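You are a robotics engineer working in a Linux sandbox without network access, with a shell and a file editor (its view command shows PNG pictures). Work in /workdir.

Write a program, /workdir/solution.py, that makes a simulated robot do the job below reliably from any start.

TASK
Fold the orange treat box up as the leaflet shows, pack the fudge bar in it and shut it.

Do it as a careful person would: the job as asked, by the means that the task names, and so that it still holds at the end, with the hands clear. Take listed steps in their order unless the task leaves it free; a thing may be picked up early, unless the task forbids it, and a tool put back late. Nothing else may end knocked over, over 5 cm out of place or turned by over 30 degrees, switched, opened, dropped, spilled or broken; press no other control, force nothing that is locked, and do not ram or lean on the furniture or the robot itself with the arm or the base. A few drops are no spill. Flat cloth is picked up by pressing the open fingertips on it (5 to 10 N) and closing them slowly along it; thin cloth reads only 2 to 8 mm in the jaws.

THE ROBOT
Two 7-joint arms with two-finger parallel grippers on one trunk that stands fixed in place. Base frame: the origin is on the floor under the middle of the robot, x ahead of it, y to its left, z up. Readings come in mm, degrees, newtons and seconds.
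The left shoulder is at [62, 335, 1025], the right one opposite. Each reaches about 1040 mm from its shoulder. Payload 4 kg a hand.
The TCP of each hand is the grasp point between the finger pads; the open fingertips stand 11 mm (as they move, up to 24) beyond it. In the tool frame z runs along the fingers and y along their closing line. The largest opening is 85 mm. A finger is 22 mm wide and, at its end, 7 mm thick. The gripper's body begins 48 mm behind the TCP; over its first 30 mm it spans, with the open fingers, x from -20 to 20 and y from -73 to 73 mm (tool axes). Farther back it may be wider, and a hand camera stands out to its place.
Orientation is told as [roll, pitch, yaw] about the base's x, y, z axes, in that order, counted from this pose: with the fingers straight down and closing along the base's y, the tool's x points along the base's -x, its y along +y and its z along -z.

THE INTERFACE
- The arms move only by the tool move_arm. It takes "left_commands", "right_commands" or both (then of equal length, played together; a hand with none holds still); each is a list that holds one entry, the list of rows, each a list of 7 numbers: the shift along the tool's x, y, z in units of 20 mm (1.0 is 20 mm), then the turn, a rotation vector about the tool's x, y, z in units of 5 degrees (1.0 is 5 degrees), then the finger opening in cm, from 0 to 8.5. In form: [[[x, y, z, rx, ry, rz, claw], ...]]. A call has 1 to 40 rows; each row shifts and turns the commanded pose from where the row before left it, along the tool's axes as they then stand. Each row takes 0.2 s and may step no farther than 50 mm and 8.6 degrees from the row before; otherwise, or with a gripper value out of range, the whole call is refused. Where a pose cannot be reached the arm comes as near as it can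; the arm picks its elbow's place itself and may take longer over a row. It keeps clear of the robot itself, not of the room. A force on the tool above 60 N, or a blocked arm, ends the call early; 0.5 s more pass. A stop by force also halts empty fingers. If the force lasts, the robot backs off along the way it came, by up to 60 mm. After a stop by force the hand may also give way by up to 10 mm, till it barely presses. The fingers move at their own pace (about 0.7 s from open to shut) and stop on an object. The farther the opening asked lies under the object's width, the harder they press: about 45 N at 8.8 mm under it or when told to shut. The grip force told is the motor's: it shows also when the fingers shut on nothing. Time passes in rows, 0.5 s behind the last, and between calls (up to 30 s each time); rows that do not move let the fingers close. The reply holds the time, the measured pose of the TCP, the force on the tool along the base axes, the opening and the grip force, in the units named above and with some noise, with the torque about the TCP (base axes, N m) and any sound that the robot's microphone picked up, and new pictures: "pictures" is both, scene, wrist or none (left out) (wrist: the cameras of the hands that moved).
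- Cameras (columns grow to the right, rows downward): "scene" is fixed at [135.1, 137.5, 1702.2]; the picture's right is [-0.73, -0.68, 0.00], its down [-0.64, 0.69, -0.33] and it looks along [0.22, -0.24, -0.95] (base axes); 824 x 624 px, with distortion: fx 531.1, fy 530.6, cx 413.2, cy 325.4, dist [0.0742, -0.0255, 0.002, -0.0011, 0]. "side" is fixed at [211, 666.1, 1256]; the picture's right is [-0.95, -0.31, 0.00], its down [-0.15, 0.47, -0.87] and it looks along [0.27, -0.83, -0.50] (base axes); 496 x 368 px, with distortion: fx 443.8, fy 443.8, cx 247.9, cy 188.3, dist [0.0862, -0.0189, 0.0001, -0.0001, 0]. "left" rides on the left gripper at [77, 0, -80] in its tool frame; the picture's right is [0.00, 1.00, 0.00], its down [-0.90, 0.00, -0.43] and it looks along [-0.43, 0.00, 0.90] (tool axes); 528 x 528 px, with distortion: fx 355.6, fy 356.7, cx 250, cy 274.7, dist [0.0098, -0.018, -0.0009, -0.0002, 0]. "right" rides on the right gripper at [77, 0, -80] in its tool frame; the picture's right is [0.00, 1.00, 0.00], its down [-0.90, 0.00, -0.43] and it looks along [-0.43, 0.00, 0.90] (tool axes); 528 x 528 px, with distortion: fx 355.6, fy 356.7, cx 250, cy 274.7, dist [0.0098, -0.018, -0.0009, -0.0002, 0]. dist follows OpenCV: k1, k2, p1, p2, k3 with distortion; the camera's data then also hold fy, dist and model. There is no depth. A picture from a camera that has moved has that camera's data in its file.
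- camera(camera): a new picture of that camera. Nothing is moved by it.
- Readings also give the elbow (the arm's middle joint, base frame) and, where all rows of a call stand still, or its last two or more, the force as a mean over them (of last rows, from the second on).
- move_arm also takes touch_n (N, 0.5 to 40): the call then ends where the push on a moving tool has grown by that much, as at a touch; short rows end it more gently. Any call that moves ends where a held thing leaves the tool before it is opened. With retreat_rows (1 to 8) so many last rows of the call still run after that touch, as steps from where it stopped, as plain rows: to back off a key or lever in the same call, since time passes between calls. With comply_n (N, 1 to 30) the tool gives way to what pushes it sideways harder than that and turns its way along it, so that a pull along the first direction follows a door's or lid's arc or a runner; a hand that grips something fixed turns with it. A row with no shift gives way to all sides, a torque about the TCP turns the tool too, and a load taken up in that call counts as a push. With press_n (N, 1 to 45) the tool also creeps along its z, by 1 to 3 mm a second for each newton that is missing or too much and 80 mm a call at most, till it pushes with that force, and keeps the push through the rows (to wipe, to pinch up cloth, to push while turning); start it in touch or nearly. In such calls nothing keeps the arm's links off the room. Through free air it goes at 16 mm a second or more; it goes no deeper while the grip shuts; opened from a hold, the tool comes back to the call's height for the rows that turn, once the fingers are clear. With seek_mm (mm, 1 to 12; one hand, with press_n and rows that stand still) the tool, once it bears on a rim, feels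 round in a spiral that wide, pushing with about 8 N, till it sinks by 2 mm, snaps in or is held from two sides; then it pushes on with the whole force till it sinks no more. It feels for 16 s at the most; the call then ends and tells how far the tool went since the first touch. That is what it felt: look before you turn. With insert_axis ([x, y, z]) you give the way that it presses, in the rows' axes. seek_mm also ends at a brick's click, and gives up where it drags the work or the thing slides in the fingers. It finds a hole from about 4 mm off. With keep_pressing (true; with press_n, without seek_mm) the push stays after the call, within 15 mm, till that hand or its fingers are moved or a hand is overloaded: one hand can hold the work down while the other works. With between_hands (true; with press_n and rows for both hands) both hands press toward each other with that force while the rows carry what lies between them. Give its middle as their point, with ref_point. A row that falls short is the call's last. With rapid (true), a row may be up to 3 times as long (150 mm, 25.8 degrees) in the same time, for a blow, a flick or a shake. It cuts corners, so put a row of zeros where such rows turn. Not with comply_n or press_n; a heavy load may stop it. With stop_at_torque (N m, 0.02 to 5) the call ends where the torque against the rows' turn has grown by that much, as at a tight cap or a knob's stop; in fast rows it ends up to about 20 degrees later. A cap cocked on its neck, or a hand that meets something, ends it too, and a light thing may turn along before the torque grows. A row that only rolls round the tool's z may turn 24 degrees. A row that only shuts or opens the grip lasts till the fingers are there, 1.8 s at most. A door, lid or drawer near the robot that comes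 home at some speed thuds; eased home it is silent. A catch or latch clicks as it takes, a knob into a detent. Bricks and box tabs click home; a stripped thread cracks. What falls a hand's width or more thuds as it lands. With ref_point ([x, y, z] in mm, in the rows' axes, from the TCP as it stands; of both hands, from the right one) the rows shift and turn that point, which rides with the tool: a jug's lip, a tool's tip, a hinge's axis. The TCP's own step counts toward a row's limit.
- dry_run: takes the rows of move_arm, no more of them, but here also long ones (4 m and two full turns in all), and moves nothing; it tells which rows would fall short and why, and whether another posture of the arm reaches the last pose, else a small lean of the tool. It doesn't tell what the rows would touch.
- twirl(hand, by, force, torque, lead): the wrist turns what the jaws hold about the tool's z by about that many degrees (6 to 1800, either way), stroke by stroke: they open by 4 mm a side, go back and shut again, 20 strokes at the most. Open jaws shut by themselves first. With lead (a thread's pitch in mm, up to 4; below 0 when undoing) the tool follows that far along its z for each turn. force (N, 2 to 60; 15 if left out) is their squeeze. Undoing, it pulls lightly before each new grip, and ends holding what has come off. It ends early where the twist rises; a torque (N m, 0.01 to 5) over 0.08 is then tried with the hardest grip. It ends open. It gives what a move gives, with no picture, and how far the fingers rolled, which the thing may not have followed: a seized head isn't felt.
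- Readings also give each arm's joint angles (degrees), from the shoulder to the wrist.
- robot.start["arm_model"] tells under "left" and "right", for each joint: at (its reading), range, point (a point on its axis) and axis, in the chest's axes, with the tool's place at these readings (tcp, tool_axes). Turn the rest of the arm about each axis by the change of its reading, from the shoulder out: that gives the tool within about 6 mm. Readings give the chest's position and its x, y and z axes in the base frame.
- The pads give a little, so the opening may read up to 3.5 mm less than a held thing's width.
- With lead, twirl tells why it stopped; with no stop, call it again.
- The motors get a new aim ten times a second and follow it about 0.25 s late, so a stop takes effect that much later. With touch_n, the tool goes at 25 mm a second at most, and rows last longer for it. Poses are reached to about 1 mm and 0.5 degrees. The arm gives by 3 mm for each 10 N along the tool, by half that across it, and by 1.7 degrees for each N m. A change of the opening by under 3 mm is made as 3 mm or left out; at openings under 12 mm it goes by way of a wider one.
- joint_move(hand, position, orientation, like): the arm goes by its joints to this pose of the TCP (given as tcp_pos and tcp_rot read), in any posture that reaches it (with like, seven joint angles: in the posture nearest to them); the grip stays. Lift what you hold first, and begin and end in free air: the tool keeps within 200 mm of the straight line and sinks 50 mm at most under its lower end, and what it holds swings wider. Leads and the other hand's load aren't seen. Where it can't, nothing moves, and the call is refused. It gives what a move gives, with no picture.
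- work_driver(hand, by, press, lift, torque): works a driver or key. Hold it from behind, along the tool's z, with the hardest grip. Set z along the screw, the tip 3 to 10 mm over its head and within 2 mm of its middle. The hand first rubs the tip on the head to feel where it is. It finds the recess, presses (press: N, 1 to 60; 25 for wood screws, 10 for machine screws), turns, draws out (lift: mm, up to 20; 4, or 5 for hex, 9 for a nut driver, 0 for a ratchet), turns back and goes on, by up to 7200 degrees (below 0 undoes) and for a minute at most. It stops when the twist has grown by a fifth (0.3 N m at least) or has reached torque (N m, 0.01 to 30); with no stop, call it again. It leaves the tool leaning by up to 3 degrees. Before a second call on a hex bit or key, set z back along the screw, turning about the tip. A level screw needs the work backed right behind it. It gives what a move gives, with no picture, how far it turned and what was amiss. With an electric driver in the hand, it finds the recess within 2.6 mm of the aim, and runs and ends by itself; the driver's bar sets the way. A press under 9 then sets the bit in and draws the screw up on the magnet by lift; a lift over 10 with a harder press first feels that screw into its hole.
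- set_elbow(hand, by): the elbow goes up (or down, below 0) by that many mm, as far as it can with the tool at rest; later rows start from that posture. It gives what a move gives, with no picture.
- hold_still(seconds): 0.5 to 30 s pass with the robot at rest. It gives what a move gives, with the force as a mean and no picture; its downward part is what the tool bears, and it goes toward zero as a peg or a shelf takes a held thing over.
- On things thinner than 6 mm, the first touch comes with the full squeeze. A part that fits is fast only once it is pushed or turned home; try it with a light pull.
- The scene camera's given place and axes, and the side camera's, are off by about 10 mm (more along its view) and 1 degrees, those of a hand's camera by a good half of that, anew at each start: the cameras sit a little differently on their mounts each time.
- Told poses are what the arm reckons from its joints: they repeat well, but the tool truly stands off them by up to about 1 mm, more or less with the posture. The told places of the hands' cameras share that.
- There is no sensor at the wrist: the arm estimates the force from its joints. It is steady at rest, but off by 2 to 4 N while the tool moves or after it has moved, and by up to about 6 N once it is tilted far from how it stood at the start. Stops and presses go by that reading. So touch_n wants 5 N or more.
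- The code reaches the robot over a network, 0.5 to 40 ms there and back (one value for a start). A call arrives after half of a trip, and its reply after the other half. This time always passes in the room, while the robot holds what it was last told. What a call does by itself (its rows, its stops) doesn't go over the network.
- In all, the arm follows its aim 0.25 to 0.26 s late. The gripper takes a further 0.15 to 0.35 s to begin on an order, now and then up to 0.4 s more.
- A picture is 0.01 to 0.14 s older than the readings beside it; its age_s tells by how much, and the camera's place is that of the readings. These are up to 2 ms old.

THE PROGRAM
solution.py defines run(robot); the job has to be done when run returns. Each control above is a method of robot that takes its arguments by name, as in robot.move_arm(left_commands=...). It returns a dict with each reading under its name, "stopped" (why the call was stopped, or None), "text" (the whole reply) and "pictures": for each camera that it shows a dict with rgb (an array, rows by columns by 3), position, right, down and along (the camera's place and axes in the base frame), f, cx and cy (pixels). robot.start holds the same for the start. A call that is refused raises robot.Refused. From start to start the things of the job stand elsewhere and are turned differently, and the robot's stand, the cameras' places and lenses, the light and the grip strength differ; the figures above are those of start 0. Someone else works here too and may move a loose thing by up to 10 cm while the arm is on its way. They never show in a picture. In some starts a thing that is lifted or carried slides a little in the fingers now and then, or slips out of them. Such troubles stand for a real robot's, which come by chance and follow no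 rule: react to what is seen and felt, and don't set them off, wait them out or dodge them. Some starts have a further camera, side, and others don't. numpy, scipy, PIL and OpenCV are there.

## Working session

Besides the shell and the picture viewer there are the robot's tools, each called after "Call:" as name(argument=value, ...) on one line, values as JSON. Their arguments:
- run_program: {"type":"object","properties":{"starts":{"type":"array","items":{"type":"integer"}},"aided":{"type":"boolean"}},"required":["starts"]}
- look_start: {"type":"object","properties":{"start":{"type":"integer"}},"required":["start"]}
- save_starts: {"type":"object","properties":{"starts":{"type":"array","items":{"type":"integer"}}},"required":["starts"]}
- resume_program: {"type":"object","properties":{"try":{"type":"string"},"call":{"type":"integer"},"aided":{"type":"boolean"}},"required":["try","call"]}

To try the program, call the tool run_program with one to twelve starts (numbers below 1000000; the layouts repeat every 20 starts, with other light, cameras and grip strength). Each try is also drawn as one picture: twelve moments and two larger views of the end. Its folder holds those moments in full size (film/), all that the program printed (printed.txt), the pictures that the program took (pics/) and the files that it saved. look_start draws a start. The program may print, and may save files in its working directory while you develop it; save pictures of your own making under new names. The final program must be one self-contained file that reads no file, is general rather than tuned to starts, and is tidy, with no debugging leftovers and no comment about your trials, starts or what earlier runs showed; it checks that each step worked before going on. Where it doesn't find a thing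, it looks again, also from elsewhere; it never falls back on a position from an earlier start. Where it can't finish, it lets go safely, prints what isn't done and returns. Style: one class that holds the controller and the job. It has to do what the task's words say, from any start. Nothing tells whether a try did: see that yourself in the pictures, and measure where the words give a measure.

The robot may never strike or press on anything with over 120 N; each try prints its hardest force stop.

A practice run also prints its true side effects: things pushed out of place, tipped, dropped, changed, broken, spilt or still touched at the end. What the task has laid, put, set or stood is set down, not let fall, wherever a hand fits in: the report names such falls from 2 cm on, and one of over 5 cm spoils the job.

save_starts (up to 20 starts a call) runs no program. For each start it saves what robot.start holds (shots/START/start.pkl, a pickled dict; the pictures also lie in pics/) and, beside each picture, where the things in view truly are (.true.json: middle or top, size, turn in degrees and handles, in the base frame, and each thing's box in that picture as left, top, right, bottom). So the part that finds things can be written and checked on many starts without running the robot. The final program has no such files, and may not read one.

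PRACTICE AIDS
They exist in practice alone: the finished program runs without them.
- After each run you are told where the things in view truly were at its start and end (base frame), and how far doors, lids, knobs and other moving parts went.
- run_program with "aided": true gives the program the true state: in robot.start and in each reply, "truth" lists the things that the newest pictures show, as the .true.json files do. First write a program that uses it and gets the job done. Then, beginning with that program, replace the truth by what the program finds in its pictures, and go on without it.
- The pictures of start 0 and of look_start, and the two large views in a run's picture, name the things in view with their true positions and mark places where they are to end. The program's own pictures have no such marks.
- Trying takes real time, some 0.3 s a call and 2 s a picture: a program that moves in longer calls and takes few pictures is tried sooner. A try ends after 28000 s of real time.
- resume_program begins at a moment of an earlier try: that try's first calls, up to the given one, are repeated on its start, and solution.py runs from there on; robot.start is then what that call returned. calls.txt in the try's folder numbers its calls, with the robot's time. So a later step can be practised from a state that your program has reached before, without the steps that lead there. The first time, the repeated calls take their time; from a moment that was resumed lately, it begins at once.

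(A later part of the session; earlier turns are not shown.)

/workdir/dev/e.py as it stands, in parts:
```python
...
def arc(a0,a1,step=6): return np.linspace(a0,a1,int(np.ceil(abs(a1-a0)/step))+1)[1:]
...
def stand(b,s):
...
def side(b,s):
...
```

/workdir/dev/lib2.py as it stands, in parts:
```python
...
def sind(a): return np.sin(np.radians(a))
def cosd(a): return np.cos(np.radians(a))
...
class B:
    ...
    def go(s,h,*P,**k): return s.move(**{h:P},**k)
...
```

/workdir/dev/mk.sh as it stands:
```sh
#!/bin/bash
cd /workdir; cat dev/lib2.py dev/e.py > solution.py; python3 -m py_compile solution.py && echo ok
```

```bash
cd /workdir && cat dev/lib2.py && cat dev/e.py
```

```text
import numpy as np
from scipy.spatial.transform import Rotation as Rot
np.set_printoptions(precision=1,suppress=True,linewidth=200)
R0=np.diag([-1.,1,-1]); H=('left','right')
_log=open('log.txt','w')
def log(*a): _log.write(' '.join(str(x) for x in a)+'\n'); _log.flush()
def V(*a): return np.array(a,float)
def rz(a): return Rot.from_euler('z',a,degrees=True).as_matrix()
def tip(w): return 11+np.sqrt(57.5**2-(w/2-5.5)**2)-44
def sind(a): return np.sin(np.radians(a))
def cosd(a): return np.cos(np.radians(a))
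def axes(a): return Rot.from_rotvec([-a[4],a[3],0],degrees=True).as_matrix()@rz(a[5])@R0
def tcp(a): return a[:3]-axes(a)[:,2]*tip(a[6])
SH={'front wall':'F','back wall':'B','left front ear':'lfe','left back ear':'lbe','right front ear':'rfe','right back ear':'rbe','left outer wall':'LO','left wall top':'LT','left inner wall':'LI','right outer wall':'RO','right wall top':'RT','right inner wall':'RI','lid':'lid','left lid wing':'lw','right lid wing':'rw','tuck flap':'tuck'}
def spheres(a):
    w=a[6]/2;t=tip(a[6]);S=[]
    for s in(-1,1):
        for x in(-6,6): S+=[(x,s*(w+5),t-d,5.5) for d in(6,16,26,36)]
        k=np.array([s*(w+22),t-50]);e=np.array([s*(55+w*.15),-65-w*.5])
        S+=[(0,s*(w+8),t-44,13)]+[(x,*(k+(e-k)*u),9) for u in(0,.33,.66,1) for x in(-8,8)]
    S+=[(0,0,-68,22),(0,-22,-80,22),(0,22,-80,22),(0,0,-120,39),(0,0,-150,39),(0,0,-190,40),(0,0,-230,44),(0,0,-270,48),(0,0,-310,52),(-42,0,-94,16),(-42,0,-112,16),(80,0,-100,22),(55,0,-115,8)]+[(60,y,-155,22) for y in(-28,0,28)]
    S=np.array(S); return tcp(a)+V(0,0,max(0,742-a[2]))+S[:,:3]@axes(a).T,S[:,3]
def gap(a,b):
    (P,r),(Q,s)=spheres(a),spheres(b); return (np.linalg.norm(P[:,None]-Q[None],axis=2)-r[:,None]-s[None]).min()
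SHO={'left':V(62,335),'right':V(62,-335)}
def neutral(h,p):
    d=p[:2]-SHO[h]; return np.degrees(np.arctan2(d[1],d[0]))+(180 if h=='left' else -180)
class B:
    def __init__(s,robot):
        s.r=robot; s.last=robot.start; s.n=0; s.aim={}; s.T={}; s.upd(); fresh=s.last['time']<0.1
        for h,k in zip(H,(1,-1)):
            if fresh:
                s.last=robot.joint_move(hand=h,position=[400,k*200,1020],orientation=[0,0,k*150],like=[0,20,-25,88,10,74,0]); s.n+=1
            j=s.last[h+'_joint angles']; s.aim[h]=V(0,0,0,0,0,0,min(85,round(s.last[h+'_width'])))
            s.aim[h][5]=neutral(h,V(*s.last[h+'_tcp_pos']))-k*j[6]
            s.aim[h]=s.meas(h); log(h,s.aim[h],V(*j))
    def meas(s,h):
        R=Rot.from_euler('xyz',s.last[h+'_tcp_rot'],degrees=True).as_matrix()@R0; up=-R[:,2]; a=s.aim[h].copy()
        n=np.hypot(up[0],up[1]); a[3:5]=up[:2]*np.degrees(np.arctan2(n,up[2]))/max(n,1e-9)
        Y=Rot.from_rotvec([a[4],-a[3],0],degrees=True).as_matrix()@R@R0
        a[5]+=(np.degrees(np.arctan2(Y[1,0],Y[0,0]))-a[5]+180)%360-180
        a[:3]=s.last[h+'_tcp_pos']+R[:,2]*tip(a[6]); return a
    def upd(s):
        s.seen={t['name']:t for t in s.last.get('truth') or []}; s.T.update(s.seen)
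    def loc(s):
        "box frame from the truth, averaged over the pivots for finer resolution"
        b=s.T['orange treat box']; s.c=V(*b['centre'][:2],740); s.yaw=b['yaw']
        PV={'front wall':(0,-52.5),'back wall':(0,52.5),'left outer wall':(-88.2,0),'right outer wall':(88.2,0)}
        A=[(0,0)];Q=[b['centre'][:2]]
        for k,v in PV.items():
            if 'orange treat box '+k in s.seen: A.append(v);Q.append(s.seen['orange treat box '+k]['pivot'][:2])
        s.Rb=rz(s.yaw); s.c[:2]=(np.array(Q)-np.array(A)@s.Rb[:2,:2].T).mean(0)
    def ang(s,k): return s.T['orange treat box '+{v:n for n,v in SH.items()}[k]]['now']
    def st(s):
        b=s.seen.get('orange treat box')
        if b: d=s.Rb.T@(b['centre']-s.c)
        return (f"box[{d[0]:.0f} {d[1]:.0f} {d[2]:.0f}] {(b['yaw']-s.yaw+180)%360-180:.0f} t{b['tilt']} " if b else '')+' '.join(f"{v}={s.seen['orange treat box '+k]['now']:.0f}" for k,v in SH.items() if 'orange treat box '+k in s.seen and abs(s.seen['orange treat box '+k]['now'])>1.5)
    def at(s,h,p,lean=(0,0),spin=0,w=0,off=(0,0,0)):
        mid=neutral(h,s.c+s.Rb@V(*p)); yaw=mid+(spin+s.yaw+90-mid+180)%360-180
        a=V(0,0,0,*(s.Rb[:2,:2]@V(*lean)),yaw,w); a[:3]=s.c+s.Rb@V(*p)-axes(a)@V(*off); return a
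    def up(s,h,dz,w=None):
        a=s.aim[h].copy(); a[2]+=dz
        if w is not None: a[6]=w
        return a
    def move(s,left=(),right=(),v=40,av=8,tag='',pic=None,**k):
        paths={h:list(p) for h,p in zip(H,(left,right)) if len(p)}
        n=max(map(len,paths.values())); seq={h:[s.aim[h]] for h in paths}
        for i in range(n):
            ends={h:(seq[h][-1],P[min(i,len(P)-1)]) for h,P in paths.items()}
            m=int(np.ceil(max(max(1,np.linalg.norm(b[:3]-a[:3])/v,(np.linalg.norm(b[3:5]-a[3:5])+abs(b[5]-a[5]))/av) for a,b in ends.values())))
            for h,(a,b) in ends.items():
                for j in range(1,m+1): seq[h].append(a+(b-a)*j/m)
        rows={h:[[float(x) for x in(*(axes(a).T@(tcp(b)-tcp(a))/20),*(Rot.from_matrix(axes(a).T@axes(b)).as_rotvec(degrees=True)/5),b[6]/10)] for a,b in zip(S,S[1:])] for h,S in seq.items()}
        N=len(next(iter(rows.values())))
        g=min(gap(*[seq[h][i] if h in seq else s.aim[h] for h in H]) for i in range(1,N+1))
        low=min((lambda P,r:(P[:,2]-r)[r>6].min())(*spheres(a)) for S in seq.values() for a in S)-740
        for i in range(0,N,40):
            kk=dict(k)
            if i+40>=N and pic: kk['pictures']=pic
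            s.last=s.r.move_arm(**{h+'_commands':[rows[h][i:i+40]] for h in rows},**kk); s.n+=1
            if s.last['stopped'] or 'out of reach' in s.last['text']: break
        s.upd(); out=f'{s.n} {tag} '
        for h in H:
            F=s.Rb.T@s.last[h+'_wrist_force']
            if h in paths:
                s.aim[h]=seq[h][min(N,i+40)].copy(); m=s.meas(h); e=m-s.aim[h]
                j=V(*s.last[h+'_joint angles']); out+=f'J{np.round(j).astype(int)} ' if (np.abs(j)>V(165,118,165,138,165,109,165)).any() or j[5]<18 else ''
                out+=f"{h[0].upper()} e{s.Rb.T@e[:3]} r{np.linalg.norm(e[3:6]):.1f} F{np.round(F).astype(int)} w{s.last[h+'_width']:.0f} "
                if 'press_n' in k or 'out of reach' in s.last['text']: s.aim[h]=m
            elif np.linalg.norm(F)>6: out+=f"({h[0]} F{np.round(F).astype(int)}) "
        if s.last['stopped']:
            for h in H: s.aim[h]=s.meas(h)
        extra=[l for l in s.last['text'].split('\n') if not any(l.startswith(x) for x in('time','left_','right_','chest','left joints allow','right joints allow'))]
        log(out,f'GAP{g:.0f}' if g<15 else '',f'LOW{low:.0f}' if low<5 else '','|',s.st() if pic else '',*extra)
        return s.last
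    def go(s,h,*P,**k): return s.move(**{h:P},**k)
    def look(s,c='scene'):
        r=s.r.camera(camera=c); s.last={**s.last,**r}; s.upd(); log('look',s.st())
L,R='left','right'
L,R='left','right'
def arc(a0,a1,step=6): return np.linspace(a0,a1,int(np.ceil(abs(a1-a0)/step))+1)[1:]
def wrap(a): return (a+180)%360-180
class Stop(Exception): pass
def need(c,t):
    if not c: log('ABORT',t); raise Stop
def hold_base(b,s):
    o=L if s>0 else R
    return o,lambda z:b.at(o,(-s*10,-8,z),(-s*30,-5),-s*90)
def stand(b,s):
    h=R if s>0 else L; o,hold=hold_base(b,s); b.look(); b.loc()
    b.move(**{o:[hold(130),hold(70),hold(15)],h:[b.at(h,(s*200,100,230),(0,0),s*90),b.at(h,(s*55,52.5+175,200),(0,0),0)]}); b.go(o,hold(-4),v=4,tag='hold',pic='both')
    P=lambda t:b.at(h,(s*55,52.5+175*cosd(t)+1.5,175*sind(t)),(0,0),0,0,(11,0,0))
    b.go(h,P(35),*map(P,arc(35,97,8)),v=25,tag='standB',pic='both')
    b.go(h,*map(P,arc(97,55,8)),b.at(h,(s*55,180,230),(0,0),0),v=15,tag='rel',pic='both')
    F=lambda u,z:b.at(h,(s*60,-52.5-u,z),(0,0),0,0,(-11,0,0))
    b.go(h,b.at(h,(s*200,100,230),(0,0),s*45),b.at(h,(s*160,-100,150),(0,0),0),F(50,90),F(50,30)); b.go(h,F(15,32),F(.5,34),v=8,tag='standF',pic='both')
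    b.go(h,F(15,34),F(35,34),F(50,90),v=8,tag='rel',pic='both')
def side(b,s):
    h=R if s>0 else L; N='R' if s>0 else 'L'; b.loc()
    O=lambda x,z,w=36,t=12:b.at(h,(s*x,0,z),(s*t,0),0,w,(0,-s*w/2,0))
    I=lambda x,z,ly=0,w=36:b.at(h,(s*x,0,z),(0,-ly),0,w,(0,s*w/2,0))
    b.go(h,O(205,90),O(203,15)); b.go(h,O(198,-1),v=5); pen=4; r=104.3-pen
    b.go(h,O(192.5-pen,-1),v=4,tag='push',pic='wrist')
    b.go(h,*[O(88.2+(r-t*.06)*cosd(t),r*sind(t)) for t in arc(0,42,5)],v=12,tag='stroke1',pic='both')
    b.go(h,O(88.2+120*cosd(42),120*sind(42)),O(235,70),tag='rel',pic='both')
    o,t,i=b.ang(N+'O'),b.ang(N+'T'),b.ang(N+'I'); x=88.2+49.1*cosd(o)+6.9*cosd(o+t)+48.3*cosd(o+t+i); z=49.1*sind(o)+6.9*sind(o+t)+48.3*sind(o+t+i); log('edge',V(x,z))
    need(z>12,'side edge'); z0=max(0,z-16); b.go(h,I(x+22,z+5),I(x+16,z0),v=15)
    b.go(h,I(x+4,z0),I(x-2,z0+12),I(167,48),v=12,tag='a',pic='both')
    b.go(h,I(142,65,5),I(112,78,10),v=12,tag='b',pic='both')
    b.go(h,I(87,80,15),I(67,72,15),v=12,tag='c',pic='both')
    b.go(h,I(57,58,15),I(57,45,15),v=8,tag='d',pic='both')
    b.go(h,I(57,32,15),v=6,tag='e',pic='both')
    b.go(h,I(57,18,15),v=6,tag='f',pic='both')
    for w in(26,18,12): b.go(h,*[I(93-w-(36-w)*.1,18,15,w)]*4,v=6,tag=f'w{w}',pic='both')
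def run(robot):
    b=B(robot); b.loc()
    try:
        stand(b,1); side(b,1)
    except Stop: pass
```

Call:
resume_program(try="022_start1", call=65, aided=true)

```text
start 1: the program ran to its end; ended at 208 s after 16 calls; force stops 0; side effects: treat box is still touched; picture: runs/023_start1/film.png
truly, at the start (base frame, mm): orange treat box middle [427.0, -17.0, 741.0], turned -173.0 degrees; fudge bar middle [330.0, 290.0, 751.0], turned 151.0 degrees; orange treat box inside top [427.0, -21.0, 743.0], turned -173.0 degrees; orange treat box back wall middle [436.0, -94.0, 741.0], turned to -0.0 degrees (shut 90.0, open 0.0); orange treat box lid middle [446.0, -168.0, 741.0], turned to -0.0 degrees (shut 90.0, open 0.0); orange treat box left back ear middle [543.0, -79.0, 741.0], turned to 0.0 degrees (shut 90.0, open 0.0); orange treat box left lid wing middle [540.0, -158.0, 741.0], turned to 0.0 degrees (shut 90.0, open 0.0); orange treat box right back ear middle [330.0, -106.0, 741.0], turned to 0.0 degrees (shut 90.0, open 0.0); orange treat box right lid wing middle [352.0, -181.0, 741.0], turned to 0.0 degrees (shut 90.0, open 0.0); orange treat box tuck flap middle [454.0, -240.0, 741.0], turned to -0.0 degrees (shut 90.0, open 0.0); orange treat box left outer wall middle [539.0, -3.0, 741.0], turned to -0.0 degrees (shut 90.0, open 0.0); orange treat box left front ear middle [524.0, 71.0, 741.0], turned to -0.0 degrees (shut 90.0, open 0.0); orange treat box right outer wall middle [315.0, -31.0, 741.0], turned to -0.0 degrees (shut 90.0, open 0.0); orange treat box front wall middle [417.0, 59.0, 741.0], turned to 0.0 degrees (shut 90.0, open 0.0); orange treat box left wall top middle [567.0, 0.0, 741.0], turned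 to 0.0 degrees (shut 90.0, open 0.0); orange treat box right wall top middle [287.0, -35.0, 741.0], turned to -0.0 degrees (shut 90.0, open 0.0)
truly, at the end (base frame, mm): orange treat box middle [489.0, -39.0, 741.0], turned -90.0 degrees; fudge bar middle [330.0, 290.0, 751.0], turned 151.0 degrees; orange treat box inside top [493.0, -39.0, 743.0], turned -90.0 degrees; orange treat box front wall middle [428.0, -39.0, 764.0], turned to 69.6 degrees (shut 90.0, open 0.0); orange treat box left front ear middle [450.0, 47.0, 771.0], turned to 88.2 degrees (shut 90.0, open 0.0); orange treat box back wall middle [552.0, -40.0, 764.0], turned to 64.8 degrees (shut 90.0, open 0.0); orange treat box left back ear middle [531.0, 46.0, 772.0], turned to 88.4 degrees (shut 90.0, open 0.0); orange treat box left outer wall middle [490.0, 74.0, 742.0], turned to 0.0 degrees (shut 90.0, open 0.0); orange treat box right inner wall middle [488.0, -208.0, 742.0], turned to -0.6 degrees (shut 90.0, open 0.0); orange treat box right front ear middle [449.0, -125.0, 771.0], turned to 88.2 degrees (shut 90.0, open 0.0); orange treat box left wall top middle [490.0, 102.0, 742.0], turned to 0.6 degrees (shut 90.0, open 0.0); orange treat box right back ear middle [530.0, -128.0, 772.0], turned to 81.5 degrees (shut 90.0, open 0.0); orange treat box lid middle [583.0, -40.0, 832.0], turned to 1.2 degrees (shut 90.0, open 0.0); orange treat box right wall top middle [488.0, -180.0, 742.0], turned to -0.5 degrees (shut 90.0, open 0.0); orange treat box right outer wall middle [488.0, -152.0, 742.0], turned to 0.6 degrees (shut 90.0, open 0.0); orange treat box left lid wing middle [584.0, 54.0, 833.0], turned to 0.1 degrees (shut 90.0, open 0.0)
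truly, parts that move: orange treat box back wall turns from 90 (shut) to 0 (open) degrees: -0 at the start, -0 to 135.2 on the way, 64.8 at the end; orange treat box lid turns from 90 (shut) to 0 (open) degrees: -0 at the start, -1.3 to 11.5 on the way, 1.2 at the end; orange treat box left back ear turns from 90 (shut) to 0 (open) degrees: 0 at the start, -1.2 to 167.9 on the way, 88.4 at the end; orange treat box left lid wing turns from 90 (shut) to 0 (open) degrees: 0 at the start, 0 to 0.1 on the way, 0.1 at the end; orange treat box right back ear turns from 90 (shut) to 0 (open) degrees: 0 at the start, -0.9 to 161.7 on the way, 81.5 at the end; orange treat box right lid wing turns from 90 (shut) to 0 (open) degrees: 0 at the start, 0 to 0.2 on the way, 0.2 at the end; orange treat box tuck flap turns from 90 (shut) to 0 (open) degrees: -0 at the start, -0 to 6.5 on the way, 1.5 at the end; orange treat box left outer wall turns from 90 (shut) to 0 (open) degrees: -0 at the start, -0.1 to 2.2 on the way, 0 at the end
```

```bash
cd /workdir && cat dev/lg.sh; dev/lg.sh . | cut -c1-330; ls runs/023_start1/pics | tail -20; cat dev/mont.py
```

```text
#!/bin/bash
d=$(ls -d /workdir/runs/* | sort -V | tail -${2:-1} | head -1); echo $d
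grep -E "${1:-.}" $d/log.txt | sed 's/\.0,/,/g; s/\.0\]/]/g; s/  */ /g; s/\[ /[/g' | sed -E 's/[LR] e\[-?[01]\.[0-9]? -?[01]\.[0-9]? -?[01]\.?[0-9]?\] r0\.[0-9] //g; s/ w0//g; s/\([lr] F[^)]*\) //g; s/ t0//; s/-0 /0 /g' | cut -c1-${3:-200}
/workdir/runs/023_start1
left [489.6 137. 858. 0.3 29.8 270. 0. ] [28.8 35.6 37.3 107.4 -59.3 63.5 -48.5]
right [488.2 -160.1 841. 0. -34.8 -270.1 0. ] [-0.1 35.2 4. 108.6 -50.4 51.5 -48.9]
look box[0 0 2] 0 F=53 lfe=88 lbe=88 rfe=88 rbe=82
2 L e[-0.4 2.3 1.1] r0.3 F[1 1 0] R e[1.1 -2.1 -1.6] r0.7 F[1 0 0] | 
3 hold L e[0.2 3.1 11.9] r0.9 F[-3 -2 18] | box[1 1 1] 0 F=53 B=49 lfe=88 lbe=88 rfe=88 rbe=82
4 standB F[1 3 0] | box[1 0 1] 0 F=53 B=88 lfe=88 lbe=88 rfe=88 rbe=82 lid=12 tuck=6
5 rel F[1 -1 0] | box[1 1 1] 0 F=53 B=65 lfe=88 lbe=88 rfe=88 rbe=82
8 F[2 0 0] | 
9 standF F[2 -3 1] | box[1 1 1] 0 F=89 B=65 lfe=88 lbe=88 rfe=88 rbe=82
10 rel F[2 1 -2] | box[1 1 1] 0 F=70 B=65 lfe=88 lbe=88 rfe=88 rbe=82
11 F[0 -1 0] w36 | 
12 F[3 0 8] w36 | 
13 push F[6 0 7] w37 | box[0 0 1] 0 F=70 B=65 lfe=88 lbe=88 rfe=88 rbe=82
14 stroke1 R e[-0.7 -1. -2. ] r0.3 F[0 0 -1] w36 | box[0 0 1] 0 F=70 B=65 lfe=88 lbe=88 rfe=88 rbe=82
15 rel R e[-0.3 -1.3 -2.3] r0.5 F[-2 0 0] w36 | box[0 0 1] 0 F=70 B=65 lfe=88 lbe=88 rfe=88 rbe=82
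edge [192.5 0.1]
ABORT side edge
097_scene.json
097_scene.png
102_right.json
102_right.png
102_scene.json
102_scene.png
103_right.json
103_right.png
103_scene.json
103_scene.png
106_right.json
106_right.png
107_right.json
107_right.png
107_scene.json
107_scene.png
108_right.json
108_right.png
108_scene.json
108_scene.png
import sys
from PIL import Image
# usage: mont.py out cols size file[:x0,y0,x1,y1] ...
out,cols,size=sys.argv[1],int(sys.argv[2]),int(sys.argv[3]); ims=[]
for a in sys.argv[4:]:
    f,_,c=a.partition(':'); im=Image.open(f).convert('RGB')
    if c: im=im.crop(tuple(map(int,c.split(','))))
    s=size/im.size[0]; ims.append(im.resize((size,int(im.size[1]*s)),Image.LANCZOS))
h=max(i.size[1] for i in ims); W=Image.new('RGB',(cols*size,h*((len(ims)+cols-1)//cols)))
for j,i in enumerate(ims): W.paste(i,((j%cols)*size,(j//cols)*h))
W.save(out)
```

```bash
cd /workdir && python3 dev/mont.py /tmp/m.png 3 500 runs/023_start1/pics/106_right.png runs/023_start1/pics/107_right.png runs/023_start1/pics/107_scene.png:200,100,700,600; grep -n -i "side" runs/0{05,06,07,08,09,10}*/log.txt | head -20; grep -l "192" runs/*/solution.py
```

```text
runs/009_start13/log.txt:31:32 side view L e[0.1 0.3 0.6] r0.3 F[-0.4 -3.8  0.3] w85.2   | box [384.0, -68.0, 742.0] -106.0 t0 
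runs/006_start13/solution.py
runs/023_start1/solution.py
```

View /tmp/m.png

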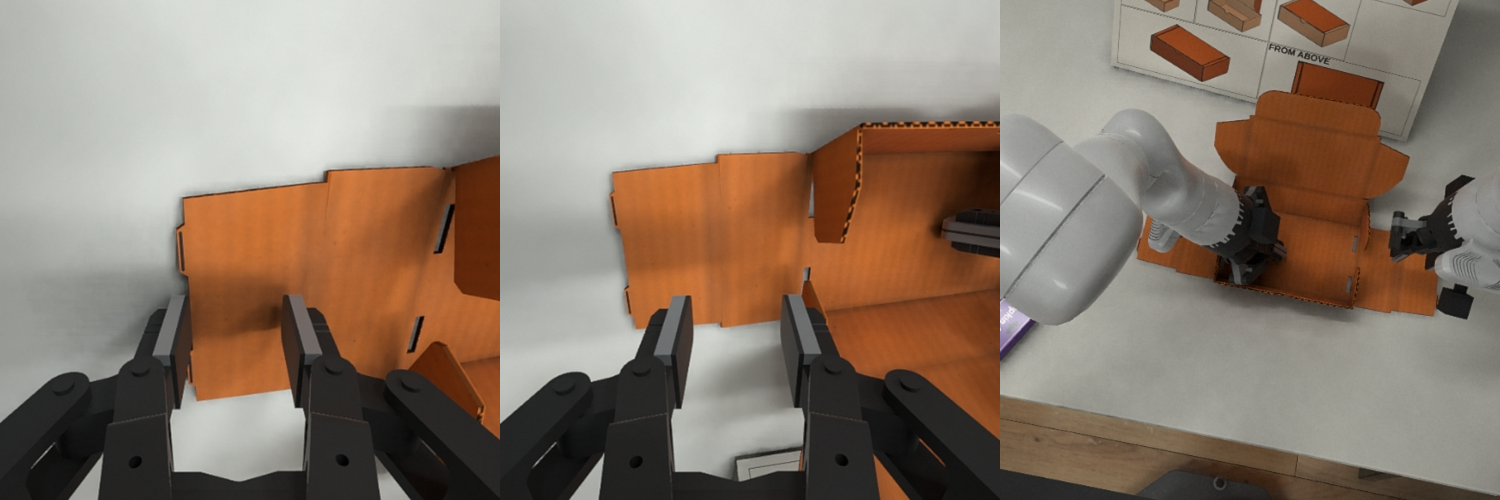

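```bash
cd /workdir && cat dev/e_022.py; grep -n -A22 "^def run" runs/006_start13/solution.py | cut -c1-260; cat runs/006_start13/printed.txt | cut -c1-250 | head -40
```

```text
L,R='left','right'
def arc(a0,a1,step=6): return np.linspace(a0,a1,int(np.ceil(abs(a1-a0)/step))+1)[1:]
def wrap(a): return (a+180)%360-180
def front(b,pen=14,top=146):
    hold=lambda z,y=24:b.at(R,(0,y,z),(17,36),-115)
    two=lambda u,z:b.at(L,(0,-52.5-u,z),(0,0),0,50,(-11,0,0))
    lift=lambda u,z,l=0:b.at(L,(-24,-52.5-u,z),(0,-l),0,0,(-11,0,0))
    b.move([two(80,120),two(60,15)],[hold(120),hold(20)])
    b.go(R,hold(-17),v=4,tag='hold',pic='both'); c=b.c.copy(); b.loc(); b.go(L,two(54,-1.5),v=4)
    b.move([two(49-pen,-1.5)],[hold(-17,15)],v=5,tag='push',pic='wrist')
    b.go(L,*[two(49*cosd(t)-pen*cosd(t),49*sind(t)-pen*sind(t)*.5) for t in arc(0,42,6)],v=8,tag='stroke1',pic='wrist')
    b.move([two(45,42),lift(62,30)],[hold(-10)],v=15,tag='rel',pic='both')
    a=b.ang('F'); b.loc(); u=49*cosd(a)+1.4*sind(a); z=max(49*sind(a)-14,-.5); dz=49*sind(a)-z
    b.go(L,lift(u+6,z+3),lift(u+4,z),v=15)
    b.go(L,lift(u-5,z),*[lift(49*cosd(t)+1.4*sind(t)-5*(90-t)/(90-a),49*sind(t)-dz) for t in arc(a,90,10)],v=10,tag='stroke2',pic='both')
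    P=lambda t:lift(36*cosd(t)+1.5*sind(t),1.4+36*sind(t)-1.5*cosd(t),np.clip((t-90)*.6,0,22))
    for a0,a1 in((90,146),): b.go(L,*map(P,arc(a0,a1,10)),v=10,tag='over',pic='both')
    b.go(L,*map(P,arc(top,60,15)),lift(60,60),lift(80,150,0),v=25,tag='rel',pic='both')
    b.go(R,hold(20),b.at(R,(60,120,190),(0,0),-90),tag='off',pic='both')
class Stop(Exception): pass
def need(c,t):
    if not c: log('ABORT',t); raise Stop
def lever(b,pen=6):
    hold=lambda z:b.at(R,(0,76,z),(17,36),-115)
    two=lambda r,t,dz=0:b.at(L,(0,52.5-r*cosd(t),r*sind(t)+dz),(0,0),0,50,(-11,0,0))
    b.move([two(185,0,120),two(165,0,15)],[hold(120),hold(20)])
    b.move([two(159,0,-1.5)],[hold(-8)],v=4,tag='hold')
    b.go(L,two(154-pen,0,-1.5),v=5,tag='push',pic='wrist')
    b.go(L,*[two(154-pen,t) for t in arc(0,50,4)],v=20,tag='lever',pic='both')
    b.go(L,*[two(154-pen,t) for t in arc(50,22,6)],two(172,22),two(185,0,60),v=20,tag='rel',pic='both')
    b.go(R,hold(20),hold(80),v=15,tag='off',pic='both'); b.loc()
def back(b,X=-35):
    b.look(); b.loc()
    hold=lambda z:b.at(L,(-122,-18,z),(-45,0),-90)
    lift=lambda u,z,l=0:b.at(R,(X,52.5+u,z),(0,l),0,0,(11,0,0))
    b.move([b.at(L,(-150,-50,150),(-20,0),-120),hold(60),hold(15)],[lift(205,170),lift(205,120),lift(205,100)])
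    b.go(L,hold(0),v=4,tag='hold',pic='both')
    a=b.ang('B'); r=193.5; b.loc(); u=r*cosd(a); z=r*sind(a); dz=min(20,z)
    b.go(R,lift(u+12,z+3),lift(u+5,z-dz),v=15)
    b.go(R,lift(u-3,z-dz),*[lift(r*cosd(t)-3,r*sind(t)-dz) for t in arc(a,90,8)],v=25,tag='s90',pic='both')
    P=lambda q,t,l=0:lift(q*cosd(t)+1.5*sind(t),1.4+q*sind(t)-1.5*cosd(t),l)
    b.go(R,*[P(r-dz,t) for t in arc(90,144,8)],v=25,tag=f'over',pic='both')
    b.go(R,*[P(r-dz,t) for t in arc(144,55,8)],lift(130,220),v=40,tag='rel',pic='both')
    b.move([hold(20),hold(100),b.at(L,(-200,-50,150),(-10,0),-90)],[b.at(R,(200,150,230),(0,0),90),b.at(R,(230,80,150),(10,0),90)],tag='off',pic='both')
    need(b.ang('B')>55,'back')
def place(b,C):
    b.look(); b.loc(); c0,y0=b.c.copy(),b.yaw
    P=lambda z,w:b.at(L,(-45,-56,z),(0,-8),-90,w)
    b.go(L,b.at(L,(-120,-90,130),(0,-8),-90,50),P(100,50),P(25,50)); b.go(L,P(25,0),tag='pinch',pic='both')
    b.c=V(*C,740); b.yaw=-90; b.Rb=rz(-90)
    b.go(L,P(25,0),v=20,tag='placed',pic='both'); b.go(L,P(25,40)); b.go(L,P(100,40),b.at(L,(-180,-50,150),(0,0),-90,0),tag='up',pic='both')
def ears(b,s):
    h,o=(R,L) if s>0 else (L,R); b.look(); b.loc()
    hold=lambda z:b.at(o,(-s*122,0,z),(-s*35,0),-s*90)
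    b.go(o,hold(120),hold(15)); b.go(o,hold(-1),v=4,tag='hold')
    for e in(1,-1):
        P=lambda a,c,z,lx,ly:b.at(h,(s*(85+a),e*(52.5-c),z),(s*lx,-e*ly*(1 if e>0 else 0)),s*90)
        b.go(h,P(100,-50,90,35,0),P(34,-50,12,35,0),P(34,-20,12,35,0))
        b.go(h,P(38,0,12,35,0),P(34,18,12,30,5),P(20,30,12,20,12),P(0,32,12,12,18),v=10,tag='e90',pic='both')
        b.go(h,P(-20,28,12,5,20),P(-32,17,12,0,20),P(-34,8,12,0,20),v=10,tag='e180',pic='both')
        b.go(h,P(-34,25,20,0,20),P(-30,45,75,0,20),P(-10,55,110,10,20),P(90,55,120,30,5),v=25,tag='out',pic='both')
    b.go(o,hold(20),hold(100),tag='off',pic='both')
def run(robot):
    b=B(robot); b.loc()
    try:
        lever(b); front(b); back(b); place(b,(485,-40)); ears(b,1); ears(b,-1)
    except Stop: pass
71:def run(robot):
72-    b=B(robot)
73-    Rr=ry(15)@rz(-90)@D
74-    b.move({'left':[b.P((-210,0,100),D,40)],'right':[b.P((30,0,100),Rr,70)]},tag='pre',sync=True)
75-    b.R(b.P((30,0,14),Rr,70),tag='above',sync=True)
76-    b.R(b.P((30,0,-4),Rr,70),v=4,tag='hold')
77-    def lift(name,tilt,z0,pen,v=3,w=40):
78-        print('==',name)
79-        R=ry(-tilt)@D; o=(0,w/2,0)
80-        b.L(b.P((-210,0,40),R,w,o),b.P((-205,0,10),R,w,o),sync=True)
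81-        b.L(b.P((-200,0,z0),R,w,o),v=5,tag='down')
82-        x=-192+pen
83-        b.L(b.P((x,0,z0),R,w,o),v=3,tag='push')
84-        b.L(b.P((x,0,z0+4),R,w,o),v=v,tag='up',pictures='wrist')
85-        b.L(b.P((x,0,z0+10),R,w,o),v=v,tag='up',pictures='wrist')
86-        b.L(b.P((x+3,0,z0+20),R,w,o),v=v,tag='up',pictures='wrist')
87-        b.L(b.P((-205,0,z0+20),R,w,o),tag='rel',pictures='wrist')
88-        b.L(b.P((-205,0,50),R,w,o),b.P((-170,0,50),R,w,o),b.P((-170,0,1),R,w,o),b.P((-170,0,40),R,w,o),v=15,pictures='wrist',tag='flat')
89-    lift('t15 pen3',15,0.5,3)
90-    lift('t15 pen6',15,0.5,6)
91-    lift('t8 pen6',8,0,6)
92-    lift('t25 pen6',25,1,6)
```

```bash
cd /workdir && python3 - <<'E'
s=open('dev/e.py').read()
s=s.replace("b.go(h,O(198,-1),v=5); pen=4; r=104.3-pen","b.go(h,O(198,0),v=5); pen=10; r=104.3-pen").replace("b.go(h,O(192.5-pen,-1),v=4,tag='push'","b.go(h,O(192.5-pen,0),v=4,tag='push'")
s=s.replace("stand(b,1); side(b,1)","side(b,1)")
open('dev/e.py','w').write(s)
E
dev/mk.sh; cat runs/023_start1/calls.txt | tail -20 | cut -c1-150
```

```text
ok
62 149.7 s move_arm
63 151.4 s move_arm
64 154.4 s move_arm
65 155.7 s move_arm
66 155.7 s camera
67 166.3 s move_arm
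68 167.1 s move_arm
69 168.6 s move_arm
70 171.8 s move_arm
71 175.9 s move_arm
72 184.5 s move_arm
73 193.0 s move_arm
74 194.5 s move_arm
75 196.5 s move_arm
76 199.8 s move_arm
77 201.7 s move_arm
78 203.1 s move_arm
79 204.2 s move_arm
80 207.2 s move_arm
81 208.4 s move_arm
```

Call:
resume_program(try="023_start1", call=76, aided=true)

```text
start 1: the program ran to its end; ended at 208 s after 5 calls; force stops 0; side effects: treat box is still touched; picture: runs/024_start1/film.png
truly, at the start (base frame, mm): orange treat box middle [427.0, -17.0, 741.0], turned -173.0 degrees; fudge bar middle [330.0, 290.0, 751.0], turned 151.0 degrees; orange treat box inside top [427.0, -21.0, 743.0], turned -173.0 degrees; orange treat box back wall middle [436.0, -94.0, 741.0], turned to -0.0 degrees (shut 90.0, open 0.0); orange treat box lid middle [446.0, -168.0, 741.0], turned to -0.0 degrees (shut 90.0, open 0.0); orange treat box left back ear middle [543.0, -79.0, 741.0], turned to 0.0 degrees (shut 90.0, open 0.0); orange treat box left lid wing middle [540.0, -158.0, 741.0], turned to 0.0 degrees (shut 90.0, open 0.0); orange treat box right back ear middle [330.0, -106.0, 741.0], turned to 0.0 degrees (shut 90.0, open 0.0); orange treat box right lid wing middle [352.0, -181.0, 741.0], turned to 0.0 degrees (shut 90.0, open 0.0); orange treat box tuck flap middle [454.0, -240.0, 741.0], turned to -0.0 degrees (shut 90.0, open 0.0); orange treat box left outer wall middle [539.0, -3.0, 741.0], turned to -0.0 degrees (shut 90.0, open 0.0); orange treat box left front ear middle [524.0, 71.0, 741.0], turned to -0.0 degrees (shut 90.0, open 0.0); orange treat box right outer wall middle [315.0, -31.0, 741.0], turned to -0.0 degrees (shut 90.0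, open 0.0); orange treat box front wall middle [417.0, 59.0, 741.0], turned to 0.0 degrees (shut 90.0, open 0.0); orange treat box left wall top middle [567.0, 0.0, 741.0], turned to 0.0 degrees (shut 90.0, open 0.0); orange treat box right wall top middle [287.0, -35.0, 741.0], turned to -0.0 degrees (shut 90.0, open 0.0)
truly, at the end (base frame, mm): orange treat box middle [489.0, -38.0, 741.0], turned -90.0 degrees; fudge bar middle [330.0, 290.0, 751.0], turned 151.0 degrees; orange treat box inside top [493.0, -38.0, 743.0], turned -90.0 degrees; orange treat box front wall middle [428.0, -37.0, 764.0], turned to 69.6 degrees (shut 90.0, open 0.0); orange treat box left front ear middle [451.0, 48.0, 771.0], turned to 88.2 degrees (shut 90.0, open 0.0); orange treat box back wall middle [552.0, -38.0, 764.0], turned to 64.7 degrees (shut 90.0, open 0.0); orange treat box left back ear middle [532.0, 48.0, 772.0], turned to 88.4 degrees (shut 90.0, open 0.0); orange treat box left outer wall middle [490.0, 75.0, 742.0], turned to 0.1 degrees (shut 90.0, open 0.0); orange treat box right inner wall middle [488.0, -206.0, 744.0], turned to -1.5 degrees (shut 90.0, open 0.0); orange treat box right front ear middle [449.0, -123.0, 771.0], turned to 88.1 degrees (shut 90.0, open 0.0); orange treat box right back ear middle [531.0, -126.0, 772.0], turned to 81.5 degrees (shut 90.0, open 0.0); orange treat box left wall top middle [490.0, 103.0, 742.0], turned to 0.6 degrees (shut 90.0, open 0.0); orange treat box lid middle [583.0, -38.0, 832.0], turned to 1.2 degrees (shut 90.0, open 0.0); orange treat box right wall top middle [488.0, -178.0, 742.0], turned to 5.6 degrees (shut 90.0, open 0.0); orange treat box right outer wall middle [488.0, -151.0, 742.0], turned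 to 0.1 degrees (shut 90.0, open 0.0); orange treat box left lid wing middle [585.0, 56.0, 833.0], turned to 0.1 degrees (shut 90.0, open 0.0)
truly, parts that move: orange treat box back wall turns from 90 (shut) to 0 (open) degrees: -0 at the start, -0 to 87.6 on the way, 64.7 at the end; orange treat box lid turns from 90 (shut) to 0 (open) degrees: -0 at the start, -1.2 to 11.5 on the way, 1.2 at the end; orange treat box left back ear turns from 90 (shut) to 0 (open) degrees: 0 at the start, 0 to 88.4 on the way, 88.4 at the end; orange treat box left lid wing turns from 90 (shut) to 0 (open) degrees: 0 at the start, 0 to 0.1 on the way, 0.1 at the end; orange treat box right back ear turns from 90 (shut) to 0 (open) degrees: 0 at the start, 0 to 81.6 on the way, 81.5 at the end; orange treat box right lid wing turns from 90 (shut) to 0 (open) degrees: 0 at the start, 0 to 0.2 on the way, 0.2 at the end; orange treat box tuck flap turns from 90 (shut) to 0 (open) degrees: -0 at the start, -0 to 6.5 on the way, 1.5 at the end; orange treat box left outer wall turns from 90 (shut) to 0 (open) degrees: -0 at the start, -0 to 0.1 on the way, 0.1 at the end
```

```bash
cd /workdir && dev/lg.sh . 1 300
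```

```text
/workdir/runs/024_start1
left [483.6 -28.5 748. -5.4 30.8 269.8 0. ] [41.4 47.7 23.8 109.5 -87.5 41.5 -39.7]
right [373.6 -97.6 829.5 -0.2 -0.2 0.2 0. ] [1.1 37.1 -51.8 112.2 38.5 49.4 106.5]
1 F[0 0 1] w36 | 
2 F[3 0 4] w36 | 
3 push R e[7.1 -0.5 0.4] r1.1 F[10 -1 5] w37 | box[0 0 1] 0 F=70 B=65 lfe=88 lbe=88 rfe=88 rbe=82
4 stroke1 F[1 -1 -1] w36 | box[-1 0 1] 0 F=70 B=65 lfe=88 lbe=88 rfe=88 rbe=82 RT=6
5 rel F[-1 0 0] w36 | box[-1 0 1] 0 F=70 B=65 lfe=88 lbe=88 rfe=88 rbe=82 RT=6
edge [192.3 4.3]
ABORT side edge
```

```bash
cd /workdir && python3 - <<'E'
s=open('dev/e.py').read()
s=s.replace("""    b.go(h,*[O(88.2+(r-t*.06)*cosd(t),r*sind(t)) for t in arc(0,42,5)],v=12,tag='stroke1',pic='both')
""","""    for t in(2,4,7,10,14,20,28,36,44): b.go(h,O(88.2+(r-t*.06)*cosd(t),r*sind(t)),v=5,tag=f't{t}',pic='wrist')
""")
open('dev/e.py','w').write(s)
E
dev/mk.sh
```

```text
ok
```

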